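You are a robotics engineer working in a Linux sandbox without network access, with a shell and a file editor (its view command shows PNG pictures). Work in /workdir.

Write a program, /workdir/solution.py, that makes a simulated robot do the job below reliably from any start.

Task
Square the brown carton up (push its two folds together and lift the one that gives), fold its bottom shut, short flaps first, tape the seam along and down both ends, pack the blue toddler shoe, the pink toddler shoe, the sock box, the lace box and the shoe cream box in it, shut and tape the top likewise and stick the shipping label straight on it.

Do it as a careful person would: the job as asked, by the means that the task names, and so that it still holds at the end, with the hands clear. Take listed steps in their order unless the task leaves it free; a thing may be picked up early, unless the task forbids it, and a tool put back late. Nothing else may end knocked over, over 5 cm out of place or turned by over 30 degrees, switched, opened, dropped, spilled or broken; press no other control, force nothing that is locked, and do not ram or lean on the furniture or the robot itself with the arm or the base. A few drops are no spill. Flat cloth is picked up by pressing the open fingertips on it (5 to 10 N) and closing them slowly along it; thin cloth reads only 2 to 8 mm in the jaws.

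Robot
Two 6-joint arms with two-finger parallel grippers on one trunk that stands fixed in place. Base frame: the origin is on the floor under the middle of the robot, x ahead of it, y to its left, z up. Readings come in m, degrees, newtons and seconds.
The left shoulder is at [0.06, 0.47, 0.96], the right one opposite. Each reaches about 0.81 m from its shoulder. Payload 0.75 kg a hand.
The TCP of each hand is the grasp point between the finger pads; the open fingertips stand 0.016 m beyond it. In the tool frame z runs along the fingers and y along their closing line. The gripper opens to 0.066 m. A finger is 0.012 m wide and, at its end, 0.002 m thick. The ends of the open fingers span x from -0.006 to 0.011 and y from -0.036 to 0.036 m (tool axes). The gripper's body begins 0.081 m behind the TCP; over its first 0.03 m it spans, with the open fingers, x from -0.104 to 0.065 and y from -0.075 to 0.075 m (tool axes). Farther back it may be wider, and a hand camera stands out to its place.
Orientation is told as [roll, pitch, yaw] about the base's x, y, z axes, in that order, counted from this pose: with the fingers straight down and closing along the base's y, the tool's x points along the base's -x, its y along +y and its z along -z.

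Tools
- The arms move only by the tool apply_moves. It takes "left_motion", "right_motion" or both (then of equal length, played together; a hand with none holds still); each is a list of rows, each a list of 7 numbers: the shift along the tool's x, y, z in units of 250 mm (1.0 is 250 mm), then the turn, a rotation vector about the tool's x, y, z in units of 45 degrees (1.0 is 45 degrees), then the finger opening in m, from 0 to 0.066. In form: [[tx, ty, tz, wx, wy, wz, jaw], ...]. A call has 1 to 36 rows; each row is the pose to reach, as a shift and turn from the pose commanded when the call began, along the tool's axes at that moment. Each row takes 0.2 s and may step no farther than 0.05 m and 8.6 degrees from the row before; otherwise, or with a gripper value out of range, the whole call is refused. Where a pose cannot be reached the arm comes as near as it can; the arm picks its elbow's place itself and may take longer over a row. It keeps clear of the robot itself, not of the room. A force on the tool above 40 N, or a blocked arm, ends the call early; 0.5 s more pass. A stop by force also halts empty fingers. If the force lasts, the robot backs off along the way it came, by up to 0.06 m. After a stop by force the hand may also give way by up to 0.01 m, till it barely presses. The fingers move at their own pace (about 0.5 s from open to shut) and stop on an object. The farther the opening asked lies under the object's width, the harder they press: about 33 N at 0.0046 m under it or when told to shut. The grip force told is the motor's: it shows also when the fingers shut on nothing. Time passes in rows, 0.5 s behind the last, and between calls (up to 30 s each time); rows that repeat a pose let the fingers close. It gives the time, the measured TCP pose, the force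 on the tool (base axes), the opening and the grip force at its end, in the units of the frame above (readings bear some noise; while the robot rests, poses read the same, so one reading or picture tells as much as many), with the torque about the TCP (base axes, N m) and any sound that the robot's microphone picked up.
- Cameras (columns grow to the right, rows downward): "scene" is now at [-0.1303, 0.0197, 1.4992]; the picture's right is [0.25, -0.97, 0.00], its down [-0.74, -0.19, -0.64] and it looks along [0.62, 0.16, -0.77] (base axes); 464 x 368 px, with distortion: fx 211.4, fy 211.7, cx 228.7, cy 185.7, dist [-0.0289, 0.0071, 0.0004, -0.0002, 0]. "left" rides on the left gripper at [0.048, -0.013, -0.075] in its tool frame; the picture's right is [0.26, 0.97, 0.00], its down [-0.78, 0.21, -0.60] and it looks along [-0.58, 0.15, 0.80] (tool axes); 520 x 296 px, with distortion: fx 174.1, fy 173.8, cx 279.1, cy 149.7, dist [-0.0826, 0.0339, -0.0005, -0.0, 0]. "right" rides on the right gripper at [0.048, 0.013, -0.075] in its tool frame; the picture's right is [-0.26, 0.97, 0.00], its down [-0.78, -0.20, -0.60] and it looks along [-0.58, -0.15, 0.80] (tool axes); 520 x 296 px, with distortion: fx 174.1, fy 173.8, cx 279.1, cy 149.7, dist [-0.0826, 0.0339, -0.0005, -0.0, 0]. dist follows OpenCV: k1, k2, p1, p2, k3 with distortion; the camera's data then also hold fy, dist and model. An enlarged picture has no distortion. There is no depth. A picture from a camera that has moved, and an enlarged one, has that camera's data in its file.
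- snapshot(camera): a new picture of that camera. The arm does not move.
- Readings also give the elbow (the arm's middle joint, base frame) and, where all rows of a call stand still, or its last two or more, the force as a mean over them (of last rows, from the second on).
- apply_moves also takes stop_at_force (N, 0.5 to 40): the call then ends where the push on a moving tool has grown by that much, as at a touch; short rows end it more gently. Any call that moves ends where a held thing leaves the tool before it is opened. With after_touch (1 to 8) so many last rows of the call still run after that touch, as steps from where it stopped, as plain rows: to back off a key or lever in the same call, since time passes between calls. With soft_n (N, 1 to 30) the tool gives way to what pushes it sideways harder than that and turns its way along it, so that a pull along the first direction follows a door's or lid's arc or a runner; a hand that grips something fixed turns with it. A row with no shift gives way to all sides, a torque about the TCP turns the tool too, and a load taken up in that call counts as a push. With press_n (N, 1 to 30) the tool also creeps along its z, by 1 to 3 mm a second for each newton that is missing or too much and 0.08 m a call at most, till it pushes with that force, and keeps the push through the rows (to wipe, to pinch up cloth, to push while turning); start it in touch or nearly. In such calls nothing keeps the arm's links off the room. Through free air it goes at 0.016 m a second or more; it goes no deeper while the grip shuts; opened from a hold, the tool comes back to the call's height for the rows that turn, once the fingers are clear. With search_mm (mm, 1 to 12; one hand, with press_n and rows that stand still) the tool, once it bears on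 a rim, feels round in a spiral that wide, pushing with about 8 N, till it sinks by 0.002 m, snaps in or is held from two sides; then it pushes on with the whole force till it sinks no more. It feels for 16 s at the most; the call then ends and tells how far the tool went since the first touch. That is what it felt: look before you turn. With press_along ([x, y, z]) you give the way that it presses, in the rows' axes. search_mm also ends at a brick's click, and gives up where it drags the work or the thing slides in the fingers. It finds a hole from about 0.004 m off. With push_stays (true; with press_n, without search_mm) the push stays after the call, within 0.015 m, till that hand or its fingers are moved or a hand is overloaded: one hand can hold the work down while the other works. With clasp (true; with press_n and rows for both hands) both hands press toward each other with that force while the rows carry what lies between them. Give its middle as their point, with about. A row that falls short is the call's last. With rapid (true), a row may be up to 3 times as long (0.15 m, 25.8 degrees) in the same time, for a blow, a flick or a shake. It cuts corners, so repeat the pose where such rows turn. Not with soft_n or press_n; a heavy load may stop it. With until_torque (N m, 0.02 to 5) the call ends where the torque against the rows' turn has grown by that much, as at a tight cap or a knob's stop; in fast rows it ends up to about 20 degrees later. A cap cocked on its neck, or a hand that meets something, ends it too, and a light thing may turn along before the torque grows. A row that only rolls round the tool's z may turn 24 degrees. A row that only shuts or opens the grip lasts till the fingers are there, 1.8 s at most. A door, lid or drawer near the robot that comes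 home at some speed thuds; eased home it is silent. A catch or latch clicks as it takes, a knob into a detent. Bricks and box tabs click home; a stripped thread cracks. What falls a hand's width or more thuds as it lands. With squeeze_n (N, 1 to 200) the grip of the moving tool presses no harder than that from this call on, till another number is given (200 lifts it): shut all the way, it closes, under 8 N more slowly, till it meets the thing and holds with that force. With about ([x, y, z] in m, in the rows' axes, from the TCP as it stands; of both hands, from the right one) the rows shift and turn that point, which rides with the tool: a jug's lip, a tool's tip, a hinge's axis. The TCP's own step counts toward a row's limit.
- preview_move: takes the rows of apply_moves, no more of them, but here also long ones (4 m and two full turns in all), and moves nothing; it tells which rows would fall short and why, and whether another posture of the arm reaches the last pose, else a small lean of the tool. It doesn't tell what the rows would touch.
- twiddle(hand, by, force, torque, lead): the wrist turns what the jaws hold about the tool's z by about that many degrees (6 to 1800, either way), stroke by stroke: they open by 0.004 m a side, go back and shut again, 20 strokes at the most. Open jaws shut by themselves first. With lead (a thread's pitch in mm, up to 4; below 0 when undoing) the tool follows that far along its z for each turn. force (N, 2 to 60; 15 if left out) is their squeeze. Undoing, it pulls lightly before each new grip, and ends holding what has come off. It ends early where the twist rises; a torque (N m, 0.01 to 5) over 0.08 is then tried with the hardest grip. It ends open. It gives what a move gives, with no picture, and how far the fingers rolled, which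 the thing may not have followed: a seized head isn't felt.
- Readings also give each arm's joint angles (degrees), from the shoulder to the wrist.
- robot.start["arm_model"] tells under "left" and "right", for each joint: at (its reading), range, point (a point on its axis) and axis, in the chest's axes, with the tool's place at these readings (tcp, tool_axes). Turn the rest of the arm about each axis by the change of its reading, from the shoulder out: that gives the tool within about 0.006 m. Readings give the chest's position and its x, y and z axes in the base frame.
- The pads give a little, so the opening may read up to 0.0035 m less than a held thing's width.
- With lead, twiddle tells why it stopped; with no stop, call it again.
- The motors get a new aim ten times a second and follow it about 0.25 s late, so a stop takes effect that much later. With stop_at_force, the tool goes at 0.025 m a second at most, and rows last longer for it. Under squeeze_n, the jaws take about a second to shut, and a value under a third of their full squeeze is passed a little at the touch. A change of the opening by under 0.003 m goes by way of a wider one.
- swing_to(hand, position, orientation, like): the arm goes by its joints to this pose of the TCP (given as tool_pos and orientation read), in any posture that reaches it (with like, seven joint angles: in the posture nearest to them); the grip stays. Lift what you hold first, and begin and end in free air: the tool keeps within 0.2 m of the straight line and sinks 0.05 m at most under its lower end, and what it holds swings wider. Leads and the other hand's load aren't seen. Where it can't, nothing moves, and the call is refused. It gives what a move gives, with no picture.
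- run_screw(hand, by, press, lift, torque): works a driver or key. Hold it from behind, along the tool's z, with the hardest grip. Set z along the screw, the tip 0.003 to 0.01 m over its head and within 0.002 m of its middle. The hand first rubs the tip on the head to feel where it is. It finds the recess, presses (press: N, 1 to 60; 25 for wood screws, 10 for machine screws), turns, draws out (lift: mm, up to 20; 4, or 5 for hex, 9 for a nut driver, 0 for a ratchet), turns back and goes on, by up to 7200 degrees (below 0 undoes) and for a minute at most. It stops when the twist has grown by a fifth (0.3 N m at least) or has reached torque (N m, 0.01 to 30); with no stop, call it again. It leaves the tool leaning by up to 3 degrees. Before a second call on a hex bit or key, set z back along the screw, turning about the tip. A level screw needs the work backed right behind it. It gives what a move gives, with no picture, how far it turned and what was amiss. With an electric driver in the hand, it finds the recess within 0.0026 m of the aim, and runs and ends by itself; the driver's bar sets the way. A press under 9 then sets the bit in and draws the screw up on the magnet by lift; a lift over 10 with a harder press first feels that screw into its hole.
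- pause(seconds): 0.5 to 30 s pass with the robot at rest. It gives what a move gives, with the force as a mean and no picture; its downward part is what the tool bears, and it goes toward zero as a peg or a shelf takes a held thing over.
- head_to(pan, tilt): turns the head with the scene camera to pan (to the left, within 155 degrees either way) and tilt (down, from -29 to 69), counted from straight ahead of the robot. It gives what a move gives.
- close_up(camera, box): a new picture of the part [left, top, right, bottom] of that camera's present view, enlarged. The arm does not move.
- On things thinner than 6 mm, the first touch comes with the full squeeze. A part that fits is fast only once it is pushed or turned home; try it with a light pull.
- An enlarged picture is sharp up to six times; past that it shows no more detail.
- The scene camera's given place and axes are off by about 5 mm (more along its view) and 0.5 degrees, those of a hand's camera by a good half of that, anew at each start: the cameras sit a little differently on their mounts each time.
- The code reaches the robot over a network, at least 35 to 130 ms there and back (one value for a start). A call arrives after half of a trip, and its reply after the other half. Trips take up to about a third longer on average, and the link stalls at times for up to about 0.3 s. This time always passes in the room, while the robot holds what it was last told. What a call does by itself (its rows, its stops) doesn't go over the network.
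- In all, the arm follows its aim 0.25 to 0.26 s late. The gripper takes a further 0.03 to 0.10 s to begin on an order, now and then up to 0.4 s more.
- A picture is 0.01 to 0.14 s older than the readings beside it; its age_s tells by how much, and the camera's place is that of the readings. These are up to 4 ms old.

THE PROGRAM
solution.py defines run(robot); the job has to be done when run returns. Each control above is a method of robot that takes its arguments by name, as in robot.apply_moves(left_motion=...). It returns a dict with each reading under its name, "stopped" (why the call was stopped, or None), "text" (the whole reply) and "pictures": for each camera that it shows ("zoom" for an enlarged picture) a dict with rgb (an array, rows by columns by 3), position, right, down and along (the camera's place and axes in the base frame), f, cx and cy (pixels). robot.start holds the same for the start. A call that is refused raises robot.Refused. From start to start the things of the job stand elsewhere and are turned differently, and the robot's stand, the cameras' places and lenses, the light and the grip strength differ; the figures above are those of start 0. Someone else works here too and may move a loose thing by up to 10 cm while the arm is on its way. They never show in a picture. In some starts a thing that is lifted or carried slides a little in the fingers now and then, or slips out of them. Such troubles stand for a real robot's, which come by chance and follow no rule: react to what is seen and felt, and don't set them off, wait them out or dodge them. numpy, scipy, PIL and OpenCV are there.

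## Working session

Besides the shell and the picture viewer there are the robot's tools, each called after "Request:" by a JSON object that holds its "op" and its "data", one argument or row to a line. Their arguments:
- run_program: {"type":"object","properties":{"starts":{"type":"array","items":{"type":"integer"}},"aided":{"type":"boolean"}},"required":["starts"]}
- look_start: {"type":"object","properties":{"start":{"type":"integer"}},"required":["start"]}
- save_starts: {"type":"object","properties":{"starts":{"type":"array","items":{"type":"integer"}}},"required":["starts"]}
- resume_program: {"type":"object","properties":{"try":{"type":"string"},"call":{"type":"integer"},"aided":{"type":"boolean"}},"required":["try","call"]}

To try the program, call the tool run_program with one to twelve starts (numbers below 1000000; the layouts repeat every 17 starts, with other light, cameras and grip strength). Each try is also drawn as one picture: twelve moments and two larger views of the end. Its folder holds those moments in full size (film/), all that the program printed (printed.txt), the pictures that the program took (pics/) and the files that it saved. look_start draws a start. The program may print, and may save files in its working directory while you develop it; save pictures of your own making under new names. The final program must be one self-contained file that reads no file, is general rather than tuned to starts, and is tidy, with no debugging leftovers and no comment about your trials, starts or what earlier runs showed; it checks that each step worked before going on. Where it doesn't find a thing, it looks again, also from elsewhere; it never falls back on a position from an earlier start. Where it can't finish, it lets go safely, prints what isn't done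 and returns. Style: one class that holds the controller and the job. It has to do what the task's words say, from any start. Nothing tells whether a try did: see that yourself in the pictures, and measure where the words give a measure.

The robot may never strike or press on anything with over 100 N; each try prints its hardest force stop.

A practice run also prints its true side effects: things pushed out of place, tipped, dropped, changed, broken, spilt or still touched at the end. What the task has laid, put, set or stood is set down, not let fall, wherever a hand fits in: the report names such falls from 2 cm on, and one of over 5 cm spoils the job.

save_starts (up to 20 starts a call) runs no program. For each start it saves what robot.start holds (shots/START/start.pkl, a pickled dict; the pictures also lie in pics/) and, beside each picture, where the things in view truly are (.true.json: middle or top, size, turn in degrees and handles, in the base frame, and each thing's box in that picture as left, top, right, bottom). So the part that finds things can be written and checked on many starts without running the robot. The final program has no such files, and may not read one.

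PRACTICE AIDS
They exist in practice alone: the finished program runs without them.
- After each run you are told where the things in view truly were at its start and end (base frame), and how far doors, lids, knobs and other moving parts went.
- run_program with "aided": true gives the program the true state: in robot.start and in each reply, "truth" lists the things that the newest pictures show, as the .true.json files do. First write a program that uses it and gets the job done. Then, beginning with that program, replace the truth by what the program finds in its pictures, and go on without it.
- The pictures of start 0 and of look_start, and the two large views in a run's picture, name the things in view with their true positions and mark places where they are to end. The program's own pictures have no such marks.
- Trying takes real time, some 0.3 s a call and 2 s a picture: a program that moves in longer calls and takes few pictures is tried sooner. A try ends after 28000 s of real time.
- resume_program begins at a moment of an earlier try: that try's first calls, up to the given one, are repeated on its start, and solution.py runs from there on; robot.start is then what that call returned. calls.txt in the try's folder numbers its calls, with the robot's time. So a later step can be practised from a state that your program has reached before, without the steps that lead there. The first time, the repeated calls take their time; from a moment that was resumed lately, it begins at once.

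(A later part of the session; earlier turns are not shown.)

```bash
cd /workdir && ls && wc -l base.py dev.py && cat base.py
```

```text
__pycache__
an1.py
an2.py
an3.py
an4.py
base.py
base_old.py
d.sh
dev.py
exp25.py
exp26.py
exp29.py
exp32.py
exp33.py
exp34.py
exp38.py
exp49.py
exp51.py
exp52.py
exp54.py
exp55.py
exp57.py
exp58.py
exp65.py
lay.py
lib.py
mont.py
pics
runs
shots
solution.py
start0
t1.py
t2.py
t3.py
t4.py
t5.py
  532 base.py
  206 dev.py
  738 total
from collections import namedtuple

import cv2
import numpy as np
from scipy.optimize import least_squares
from scipy.spatial.transform import Rotation as Rot

X, Y, Z = np.eye(3)
DOWN = np.diag([-1.0, 1.0, -1.0])
HANDS = ("left", "right")
SIDE = {"left": 1, "right": -1}
LIMITS = np.array([[-175, 175], [-104, 70], [2, 178], [-175, 175], [-105, 126], [-175, 175.0]])
STIFFNESS = np.array([72, 300, 250, 70, 110, 20.0])
FRICTION = np.array([0.33, 0, 0.45, 0.18, 0.13, 0.35])
FINGERTIP = np.array([0.0025, 0, 0.016])
TABLE = 0.74
# Corners of the hand in tool axes: fingertips, rail, hand camera and the housing opposite.
HAND = np.array([[x, s * y, z] for s in (1, -1) for x, y, z in (
    (2, 36, 16), (30, 75, -72), (-30, 75, -72), (60, 30, -64), (-105, 22, -90))]) / 1000

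# Where a hand is to be, how wide its jaws are, and the force with which it pushes there.
Pose = namedtuple("Pose", "p axes jaw push twist", defaults=(None, 0 * X, 0 * X))
# A thing's reference point and axes.
Place = namedtuple("Place", "p axes")
# A picture with its camera's place, axes, focal length and centre.
View = namedtuple("View", "rgb p axes f centre")


def vec(*a):
    return np.array(a, float)


def unit(v):
    return np.asarray(v, float) / np.linalg.norm(v)


def turn(axis, degrees):
    return cv2.Rodrigues(unit(axis) * np.radians(degrees))[0]


def angle_between(a, b):
    return np.degrees(np.arccos(np.clip(((a * b).sum() - 1) / 2, -1, 1)))


def cs(degrees):
    return np.cos(np.radians(degrees)), np.sin(np.radians(degrees))


def frame(along, closing):
    """Tool axes with the fingers along one direction, closing as nearly as can be along another."""
    z = unit(along)
    y = unit(closing - z * (closing @ z))
    return np.column_stack([np.cross(y, z), y, z])


def aimed(heading, pitch):
    """Tool axes with the fingers pointing to a heading and down by a pitch, closing level."""
    return turn(Z, heading) @ turn(Y, pitch - 90) @ DOWN


def tip(point, axes, jaw=None, push=0 * X):
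    """The tool pose that puts the fingertips' middle at a point."""
    return Pose(point - 0.016 * axes[:, 2], axes, jaw, push)


def within(place, *point):
    return place.p + place.axes @ point


def forward(hand, q):
    """Tool place, tool axes and each joint's (point, axis) at these joint angles."""
    g = SIDE[hand]
    p, axes, joints = vec(0.06, 0.47 * g, 0.96), np.eye(3), []
    links = (0 * X, vec(0.06, 0, 0.3), 0.2 * X, 0.1 * X, 0.1 * X, 0.1 * X)
    for a, axis, link in zip(q - vec(0, 0, 90, 0, 0, 0), (-g * Z, Y, Y, -g * X, Y, -g * X), links):
        joints.append((p, axes @ axis))
        axes = axes @ turn(axis, a)
        p = p + axes @ link
    return p, axes @ turn(Y, -90) @ DOWN, joints


def inverse(hand, p, axes):
    """The two wrist postures that reach a tool pose; none if it is too far."""
    g = SIDE[hand]
    w = p - 0.2 * axes[:, 2] - vec(0.06, 0.47 * g, 0.96)
    d = np.linalg.norm(w)
    if not 0.05 < d < 0.604:
        return []
    waist = np.degrees(np.arctan2(w[1], w[0]))
    upper = np.degrees(np.arccos(w[2] / d) - np.arccos((0.0036 + d * d) / (0.6119 * d)))
    fore = upper + 90 - np.degrees(np.arccos((0.1836 - d * d) / 0.18356))
    wrist = (turn(Z, waist) @ turn(Y, fore)).T @ axes @ DOWN @ turn(Y, 90)
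    pitch = np.degrees(np.arccos(np.clip(wrist[0, 0], -1, 1)))
    return [vec(-g * waist, upper - 11.31, fore + 101.31 - upper,
                -g * np.degrees(np.arctan2(s * wrist[1, 0], -s * wrist[2, 0])), s * pitch,
                -g * np.degrees(np.arctan2(s * wrist[0, 1], s * wrist[0, 2]))) for s in (1, -1)]


def margin(q):
    return min((q - LIMITS[:, 0]).min(), (LIMITS[:, 1] - q).min())


def nearest(hand, p, axes, q):
    """The posture for a tool pose that follows on from q, or None."""
    return min(inverse(hand, p, axes), key=lambda s: np.abs(s - q).sum(), default=None)


def eased(hand, pose, pivot=0.016 * Z, most=15):
    """The pose, leaned toward the shoulder about a point of the tool as far as its reach asks for."""
    shoulder, point = vec(0.06, 0.47 * SIDE[hand], 0.96), pose.p + pose.axes @ pivot
    for _ in range(2 * most):
        wrist = pose.p - 0.2 * pose.axes[:, 2]
        if np.linalg.norm(wrist - shoulder) < 0.595:
            break
        axes = turn(np.cross(wrist - point, shoulder - point), 0.5) @ pose.axes
        pose = pose._replace(p=point - axes @ pivot, axes=axes)
    return pose


def reaching(hand, pose, flip=False):
    """The posture for a pose with the wrist bent down or, flipped, up; None if there is none."""
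    postures = inverse(hand, pose.p, pose.axes)
    return postures[flip] if postures and margin(postures[flip]) > 3 else None


def lowest(hand, q):
    p, axes, _ = forward(hand, q)
    return p[2] + (HAND @ axes[2]).min()


def arched(hand, start, end):
    """Nine postures from start to end, with the shoulder raised where the hand would sag."""
    way = np.linspace(start, end, 9)
    for q, height in zip(way[1:-1], np.linspace(lowest(hand, start), lowest(hand, end), 9)[1:]):
        while lowest(hand, q) < height and q[1] > -90:
            q[1] -= 1
    return way


def rows_needed(hand, start, end):
    """How many rows an even turn of the joints from one posture to another takes."""
    pieces = 1 + int(np.abs(end - start).max() / 15)
    tools = [forward(hand, q) for q in np.linspace(start, end, pieces + 1)]
    return int(np.ceil(pieces * max(max(1, np.linalg.norm(b[0] - a[0]) / 0.032, angle_between(a[1], b[1]) / 6.1)
                                    for a, b in zip(tools, tools[1:]))))


def between(a, b, t):
    """The pose a share t of the straight way from a to b."""
    return Pose(a.p + t * (b.p - a.p), a.axes @ (Rot.from_matrix(a.axes.T @ b.axes) ** t).as_matrix(),
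                a.jaw if b.jaw is None else b.jaw, a.push + t * (b.push - a.push), a.twist + t * (b.twist - a.twist))


def lag(hand, q, sense, pose):
    """How far the soft joints, rubbing in this sense, stay behind their orders under this pose's push."""
    p, axes, joints = forward(hand, q)
    lever = vec(*[np.cross(p - 0.12 * axes[:, 2] - point, axis)[2] for point, axis in joints])
    torque = vec(*[axis @ (np.cross(p - point, pose.push) + pose.twist) for point, axis in joints])
    rub = FRICTION + vec(0, 1.2 * abs(lever[1]), 0, 0, 0, 0)
    return sense * rub - 2 * lever + np.degrees(torque / STIFFNESS)


def project(view, points):
    local = (points - view.p) @ view.axes
    return view.centre + view.f * local[..., :2] / local[..., 2:]


def at_height(view, pixels, z):
    """Where the rays through these pixels reach a height."""
    rays = np.insert((pixels - view.centre) / view.f, 2, 1, axis=-1) @ view.axes.T
    return view.p + rays * (z - view.p[2]) / rays[..., 2:]


def remounted(view, error):
    """The view of a camera that sits off by this shift (mm) and turn (degrees)."""
    return view._replace(p=view.p + view.axes @ error[:3] / 1000,
                         axes=view.axes @ Rot.from_rotvec(error[3:], degrees=True).as_matrix())


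def opened(mask, size):
    """A mask without the parts that are thinner than size."""
    return cv2.morphologyEx(mask.astype(np.uint8), cv2.MORPH_OPEN, np.ones((size, size))) > 0


def blobs(mask):
    """The pixels of each connected part of a mask, the largest first."""
    count, labels = cv2.connectedComponents(mask.astype(np.uint8))
    order = 1 + np.argsort(-np.bincount(labels.ravel(), minlength=count)[1:])
    return [np.argwhere(labels == i)[:, ::-1] for i in order[:12]]


# The tape gun's axes run to its nose, toward its roll and out of the side that lies up.
GUN_GRIP = vec(-0.054, -0.018, -0.003)
GUN_ROLLER = vec(0.141, -0.05, 0)
GUN_SLANT = turn(Y, -30) @ turn(Z, 180) @ DOWN
GUN_WEIGHT = 3.5 * Z


class Packer:
    def __init__(self, robot):
        self.robot = robot
        self.reading = robot.start
        self.offset = {h: np.zeros(6) for h in HANDS}
        self.mount = np.zeros(6)
        self.scene = self.view(robot.start["pictures"]["scene"])
        self.sent = {h: self.as_read(h) for h in HANDS}
        self.aim = {h: Pose(*self.measured(h), 0.066) for h in HANDS}
        self.sense = {h: np.zeros(6) for h in HANDS}

    # ---- arms ----

    def call(self, name, **arguments):
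        reply = getattr(self.robot, name)(**arguments)
        if "left_tool_pos" in reply:
            self.reading = reply
        return reply

    def as_read(self, hand):
        axes = Rot.from_euler("xyz", self.reading[hand + "_orientation"], degrees=True).as_matrix()
        return np.array(self.reading[hand + "_tool_pos"]), axes @ DOWN

    def joints(self, hand):
        return np.delete(self.reading[hand + "_joint angles"], 2) + self.offset[hand]

    def measured(self, hand):
        return forward(hand, self.joints(hand))[:2]

    def force(self, hand):
        return np.array(self.reading[hand + "_wrist_force"])

    def width(self, hand):
        return self.reading[hand + "_gripper_width"]

    def order(self, hand, q, sense, pose):
        """The tool pose to ask for so that the joints truly come to rest at q."""
        return forward(hand, q - self.offset[hand] + lag(hand, q, sense, pose))[:2]

    def went_through(self, reply):
        """Whether a motion ran to its end; a hand that was cut short goes on from where it is."""
        short = [h for h in HANDS if reply["stopped"] or any(k.startswith(h + " hand out of reach") for k in reply)]
        for h in short:
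            self.sent[h] = self.as_read(h)
            self.aim[h] = Pose(*self.measured(h), self.aim[h].jaw)
        return not short

    def posture(self, hand):
        """The joint angles that the hand is aimed at."""
        q = nearest(hand, *self.aim[hand][:2], self.joints(hand))
        return self.joints(hand) if q is None else q

    def swing(self, flip=(), **poses):
        """Take hands by their joints to poses in free air; those named in flip end with the wrist bent up."""
        ways = {}
        for h, pose in poses.items():
            pose = eased(h, pose)
            q = reaching(h, pose, h in flip)
            if q is None:
                raise RuntimeError(f"the {h} arm cannot reach {np.round(pose.p, 3)}")
            ways[h] = [(between(self.aim[h], pose, t), s) for t, s in zip(np.linspace(0, 1, 9), arched(h, self.posture(h), q))]
        return self.play(ways)

    def move(self, left=None, right=None, step=0.025, spin=6.0, hold=0, **options):
        """Take one or both hands along straight lines through their poses; False if it was stopped."""
        corners = {h: w if isinstance(w, list) else [w] for h, w in zip(HANDS, (left, right)) if w is not None}
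        ways = {h: [(self.aim[h], self.posture(h))] for h in corners}
        for i in range(max(map(len, corners.values()))):
            legs = {h: (ways[h][-1][0], w[min(i, len(w) - 1)]) for h, w in corners.items()}
            count = max(max(np.linalg.norm(b.p - a.p) / step, angle_between(a.axes, b.axes) / spin,
                            np.linalg.norm(b.push - a.push) / 3) for a, b in legs.values())
            for h, (a, b) in legs.items():
                for t in np.linspace(0, 1, int(count) + 2)[1:]:
                    pose = eased(h, between(a, b, t))
                    q = nearest(h, pose.p, pose.axes, ways[h][-1][1])
                    if q is None or margin(q) < 3:
                        raise RuntimeError(f"the {h} arm cannot follow its way at {np.round(pose.p, 3)} {q}")
                    ways[h].append((pose, q))
        return self.play({h: way + way[-1:] * hold for h, way in ways.items()}, **options)

    def play(self, ways, **options):
        """Run through lists of (pose, joint angles) together, in rows that are short enough."""
        orders, sense = {h: [] for h in ways}, dict(self.sense)
        for i in range(1, len(next(iter(ways.values())))):
            count = max(rows_needed(h, way[i - 1][1], way[i][1]) for h, way in ways.items())
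            for h, way in ways.items():
                (a, qa), (b, qb) = way[i - 1:i + 1]
                for t in np.arange(1, count + 1) / count:
                    pose, sense[h] = between(a, b, t), np.clip(sense[h] + (qb - qa) / count / 0.15, -1, 1)
                    orders[h].append((pose, self.order(h, qa + t * (qb - qa), sense[h], pose), sense[h]))
        for first in range(0, max(map(len, orders.values())), 36):
            motions = {}
            for h in ways:
                p0, axes0 = self.sent[h]
                motions[h + "_motion"] = [
                    np.r_[axes0.T @ (p - p0) / 0.25, Rot.from_matrix(axes0.T @ axes).as_rotvec(degrees=True) / 45,
                          pose.jaw].tolist() for pose, (p, axes), _ in orders[h][first:first + 36]]
                self.aim[h], self.sent[h], self.sense[h] = orders[h][first:first + 36][-1]
            if not self.went_through(self.call("apply_moves", **motions, **options)):
                return False
        return True

    def grip(self, hand, jaw, **options):
        return self.move(**{hand: self.aim[hand]._replace(jaw=jaw)}, **options)

    def shifted(self, hand, shift, **changes):
        return self.aim[hand]._replace(p=self.aim[hand].p + shift, **changes)

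    def park(self, *hands):
        """Raise the hands out of the camera's view of the bench."""
        self.swing(**{h: Pose(vec(0.32, 0.4 * SIDE[h], 1.24), aimed(-15 * SIDE[h], 50)) for h in hands})

    # ---- camera ----

    def view(self, picture):
        axes = Rot.from_matrix(np.column_stack([picture[k] for k in ("right", "down", "along")])).as_matrix()
        view = View(picture["rgb"], vec(*picture["position"]), axes, picture["f"], vec(picture["cx"], picture["cy"]))
        return remounted(view, self.mount)

    def look(self, point, width):
        """A close-up by the scene camera of a field that wide around a point."""
        size = vec(*self.scene.rgb.shape[1::-1])
        half = size / 2 * min(1, width * self.scene.f / ((point - self.scene.p) @ self.scene.axes[:, 2]) / size[0])
        middle = np.clip(project(self.scene, point), half, size - half)
        box = np.r_[middle - half, middle + half].round().astype(int).tolist()
        return self.view(self.call("close_up", camera="scene", box=box)["pictures"]["zoom"])

    def fingertip(self, hand):
        """A close-up of the shut fingers and the pixel of their tip."""
        p, axes = self.measured(hand)
        view = self.look(p, 0.22)
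        root, end = project(view, p + vec(0 * X, FINGERTIP * Z) @ axes.T)
        grey = cv2.medianBlur(view.rgb.max(axis=2), 3)
        near = cv2.circle(np.zeros_like(grey), end.astype(int), 90, 1, -1) > 0
        finger = blobs(opened(near & (grey <= np.percentile(grey[near], [2, 75]).mean()), 3))[0]
        reach = finger @ unit(end - root)
        last = reach > reach.max() - 12
        return view, finger[last].mean(axis=0) + (reach.max() - reach[last].mean()) * unit(end - root)

    def show_fingertips(self, hand, room):
        """Show the shut fingers to the camera over plain parts of the bench, in many postures."""
        grey = cv2.GaussianBlur(np.log(room.rgb.max(axis=2) + 5.0), None, 0.8)
        plain = (np.hypot(*np.gradient(grey)) < 0.07) & (grey > np.percentile(grey, 90) - 0.45)
        clearance = cv2.distanceTransform(plain.astype(np.uint8), cv2.DIST_L2, 3)
        chance, g, sightings = np.random.default_rng(0), SIDE[hand], []
        self.move(**{hand: Pose(vec(0.35, 0.25 * g, 1.05), aimed(-30 * g, 70), 0)}, step=0.04)
        for _ in range(20000):
            p = chance.uniform((0.22, -0.2, 0.87), (0.55, 0.42, 1.1)) * (1, g, 1)
            axes = aimed(-g * chance.uniform(-30, 150), chance.uniform(25, 100)) @ turn(Z, chance.uniform(-50, 50))
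            u, v = project(room, p + axes @ FINGERTIP).astype(int)
            ground = at_height(room, vec(u, v), TABLE)
            if clearance[v, u] < 8 or ground[0] > 0.66 or ground[1] > 0.62 or unit(p - room.p) @ axes[:, 2] > 0.7:
                continue
            try:
                self.move(**{hand: Pose(p, axes)}, step=0.035, spin=7)
                sightings.append((hand, self.joints(hand), *self.fingertip(hand)))
            except (RuntimeError, IndexError, self.robot.Refused):
                continue
            if len(sightings) == 16:
                break
        self.park(hand)
        return sightings

    def calibrate(self):
        """Find how the camera is mounted and how far each joint's reading is off."""
        self.park(*HANDS)
        self.call("head_to", pan=3, tilt=50)
        self.scene = self.view(self.call("snapshot", camera="scene")["pictures"]["scene"])
        room = self.look(vec(0.4, 0, TABLE), 9)
        sightings = [s for hand in HANDS for s in self.show_fingertips(hand, room)]

        def unpack(x):
            return x[:6], {"left": np.r_[x[6:11], 0], "right": np.r_[x[11:16], 0]}, FINGERTIP + x[16:] / 1000

        def misses(x):
            mount, offset, fingertip = unpack(x)
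            errors = [x / np.r_[5, 5, 8, [0.5] * 3, [1.5, 1, 1, 3, 3] * 2, [2] * 3]]
            for hand, q, view, pixel in sightings:
                p, axes, _ = forward(hand, q + offset[hand])
                seen = project(remounted(view, mount), p + axes @ fingertip)
                errors.append((seen - pixel) * 1000 * np.linalg.norm(p - view.p) / view.f)
            return np.concatenate(errors)

        rough = least_squares(misses, np.zeros(19), loss="soft_l1")
        self.mount, self.offset, _ = unpack(least_squares(misses, rough.x, loss="cauchy", f_scale=2).x)
        self.scene = remounted(self.scene, self.mount)
        self.aim = {h: Pose(*self.measured(h), self.aim[h].jaw) for h in HANDS}

    # ---- flaps ----
    # A standing carton's place is the middle of its shut top; y runs along the seam, away from the right arm.

    def slide(self, box, goal):
        """Draw the open carton to another place by its upright short flaps."""
        def pinch(place, up, jaw):
            return {h: tip(within(place, 0, 0.131 * g, 0.048 + up), place.axes @ turn(X, -8 * g) @ DOWN, jaw)
                    for h, g in SIDE.items()}

        self.swing(**pinch(box, 0.07, 0.05))
        for place, up, jaw in ((box, 0, 0.05), (box, 0, 0), (goal, 0, 0), (goal, 0, 0.04), (goal, 0.07, 0.04)):
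            self.move(**pinch(place, up, jaw), step=0.014)

    def on_flap(self, box, out, angle, reach, along, force):
        """A point on the flap of the wall that faces out, folded by an angle, and the push on it there."""
        half, hinge = (0.087, -0.0018) if out[0] else (0.127, -0.0053)
        c, s = cs(angle)
        normal = c * out + s * Z
        point = half * out + hinge * Z + reach * (c * Z - s * out) + 0.003 * normal + along
        return within(box, *point), -force * box.axes @ normal

    def astride_corner(self, box, angle, reach, force=0, up=0, roll=35, back=0):
        """The left hand with one finger on the far short flap and the other outside the back long flap."""
        point, push = self.on_flap(box, Y, angle, reach, vec(-0.058, 0, up), force)
        axes = box.axes @ aimed(-92, 33 + 200 * up) @ turn(Z, -roll)
        return Pose(point - axes @ (0.004, 0.036, 0.016 + back), axes, 0.066, push)

    def on_near_flap(self, box, angle, reach, force=0, up=0):
        point, push = self.on_flap(box, -Y, angle, reach, up * Z, force)
        return tip(point, box.axes @ aimed(90, 50) @ turn(Z, -90), 0, push)

    def on_long_flap(self, box, hand, x, z, inward=0, down=0):
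        g = SIDE[hand]
        return tip(within(box, -g * x, 0.045 + 0.012 * g, z), box.axes @ aimed(-15 if g > 0 else 140, 40), 0,
                   box.axes @ (g * inward, 0, -down))

    def fold_long_flap(self, box, hand):
        def go(*way, **options):
            self.move(**{hand: [self.on_long_flap(box, hand, *w) for w in way]}, **options)

        self.swing(**{hand: self.on_long_flap(box, hand, 0.115, 0.13)})
        go((0.115, 0.07))
        go((0.09, 0.07), (0.08, 0.07, 5), (0.04, 0.058, 6, 2), step=0.008)
        self.note("half")
        go((0.028, 0.03, 3, 7), (0.03, 0, 0, 12), step=0.008)
        self.note("shut")

    def shut(self, box):
        """Fold the short flaps, then the long ones, and leave the right hand astride the seam."""
        self.swing(left=self.astride_corner(box, -20, 0.06, up=0.06), right=self.on_near_flap(box, -20, 0.06, up=0.06))
        self.move(self.astride_corner(box, -20, 0.055), self.on_near_flap(box, -20, 0.055))
        arc = ((0, 0.055, 0), (30, 0.055, 2), (60, 0.05, 4), (104, 0.042, 6))
        self.move([self.astride_corner(box, *a) for a in arc], [self.on_near_flap(box, *a) for a in arc], step=0.008)
        self.note("shorts")
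        self.move([self.astride_corner(box, *arc[-1], roll=roll) for roll in (55, 70, 85, 100)])
        self.note("rolled")
        self.move(right=self.on_near_flap(box, 90, 0.02, up=0.12))
        self.fold_long_flap(box, "right")
        self.move([self.astride_corner(box, 87, 0.042, roll=roll, back=back, up=up)
                   for roll, back, up in ((80, 0, 0), (65, 0, 0), (65, 0.08, 0), (65, 0.08, 0.05))], step=0.012)
        self.fold_long_flap(box, "left")
        axes = self.aim["right"].axes
        self.move(right=[self.shifted("right", jaw / 2 * axes[:, 1] - 0.1 * jaw * box.axes[:, 0], jaw=jaw, push=-8 * Z)
                         for jaw in np.linspace(0, 0.066, 9)])
        self.move(right=self.shifted("right", 0, push=-16 * Z))
        self.move(left=self.shifted("left", vec(0, 0.06, 0.1), push=0 * Z))

    # ---- tape ----

    def gun_tilted(self, gun, angle, up=0, borne=0.7):
        """The left hand's pose with the gun's handle raised by an angle over its nose on the bench."""
        axes, (c, s) = gun.axes @ turn(Y, angle), cs(angle)
        grip = within(gun, *GUN_GRIP) + (0.205 * s + 0.026 * (c - 1) + up) * Z - gun.axes[:, 0] * angle / 1500
        tool = axes @ self.held.axes.T
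        return Pose(grip + axes @ (GUN_ROLLER - GUN_GRIP) - tool @ self.held.p, tool, 0, borne * GUN_WEIGHT)

    def gun_at(self, box, y, z, lean, push=(0, 0), x=0):
        """The left hand's pose that puts the roller there, with the gun leaning along the seam."""
        axes = box.axes @ turn(X, -lean) @ np.column_stack([-Z, -Y, -X]) @ self.held.axes.T
        push = box.axes @ (0, *push)
        return eased("left", Pose(within(box, x, y, z) - axes @ self.held.p, axes, 0, push + GUN_WEIGHT,
                                  np.cross(axes @ self.held.p, push + 1.5 * Z)), self.held.p)

    def fetch_gun(self):
        gun = self.find_gun()
        grip = Pose(within(gun, *GUN_GRIP), gun.axes @ GUN_SLANT, 0.054)
        self.swing(left=grip._replace(p=grip.p + 0.22 * Z))
        self.move(left=grip._replace(p=grip.p + 0.05 * Z))
        self.move(left=grip, step=0.01)
        self.grip("left", 0)
        self.held = Place(GUN_SLANT.T @ (GUN_ROLLER - GUN_GRIP), GUN_SLANT.T)
        self.move(left=[self.gun_tilted(gun, a) for a in (15, 30, 45, 55)] + [self.gun_tilted(gun, 55, 0.08)], step=0.015)
        return gun

    def lay_gun_down(self, gun):
        self.move(left=self.gun_tilted(gun, 55, 0.08, 1))
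        self.move(left=[self.gun_tilted(gun, a, 0.004) for a in (55, 45, 30, 15)] + [self.gun_tilted(gun, 0, 0, 0)], step=0.015)
        self.grip("left", 0.054)
        self.move(left=self.shifted("left", 0.25 * Z))

    def tape(self, box):
        def roll(*way, step=0.005):
            self.move(left=[self.gun_at(box, *w) for w in way], step=step, spin=4 if step < 0.01 else 6)
            self.note("roll", box)

        gun = self.fetch_gun()
        roll((0.2, 0.03, 10, (0, 0), -0.08), step=0.025)
        self.held = self.find_roller()
        lean = -45 if box.p[2] > 0.9 else -27
        roll((0.05, 0.035, 0, (0, 0), -0.12), (-0.1, 0.035, -10, (0, 0), -0.1), (-0.16, 0.035, -20), (-0.158, -0.01, lean),
             step=0.025)
        self.held = self.find_roller()
        roll((-0.152, -0.052, lean), (-0.141, -0.052, lean), (-0.141, -0.052, lean, (5, 0)))
        roll((-0.141, -0.007, -40, (5, 0)))
        roll((-0.141, 0.005, -40, (3, 0)), (-0.138, 0.02, -35, (1, 0)), (-0.105, 0.024, -15), (-0.105, 0.0125, -10, (0, -5)),
             (-0.08, 0.0125, 0, (1, -6)))
        aside = tip(within(box, 0.062, 0, 0.02), box.axes @ aimed(140, 40), 0)
        self.move(right=[self.shifted("right", 0.02 * Z, push=0 * Z), aside, aside._replace(p=aside.p - 0.02 * Z, push=-15 * Z)])
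        roll((0, 0.012, 20, (1, -6)), (0.11, 0.012, 52, (1, -6)))
        roll((0.13, 0.016, 60), (0.143, 0.016, 65), (0.146, 0.005, 72), (0.141, 0, 72, (-3, 0)), (0.141, -0.013, 72, (-5, 0)),
             (0.141, -0.052, 72, (-6, 0)))
        roll(*[(0.141, -0.052, lean, (-4, 0)) for lean in (62, 52, 42, 32, 22)])
        roll((0.16, -0.045, 22), (0.17, 0.02, 15), (0.2, 0.03, 10, (0, 0), -0.08), step=0.025)
        self.held = self.find_roller()
        self.move(right=self.shifted("right", 0.1 * Z, push=0 * Z))
        self.lay_gun_down(gun)

    # ---- label ----

    def stick_label(self, box):
        label = self.find_label()
        axes = label.axes @ aimed(0, 20) @ turn(Z, -90)
        pinch = lambda x, z=0, jaw=0.03: tip(within(label, x, 0, z), axes, jaw)
        self.swing(left=pinch(-0.08, 0.12), flip=HANDS)
        self.move(pinch(-0.08))
        self.show(label)
        self.move(pinch(-0.042), step=0.008)
        self.show(label)
        self.grip("left", 0)
        self.show(label)
        self.move(pinch(-0.07, 0.02, 0), step=0.006)
        self.show(label)
        self.move(pinch(-0.14, 0.05, 0), step=0.008)
        self.show(label)
        self.move(pinch(-0.14, 0.15, 0), step=0.012)
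        self.show(label)
```

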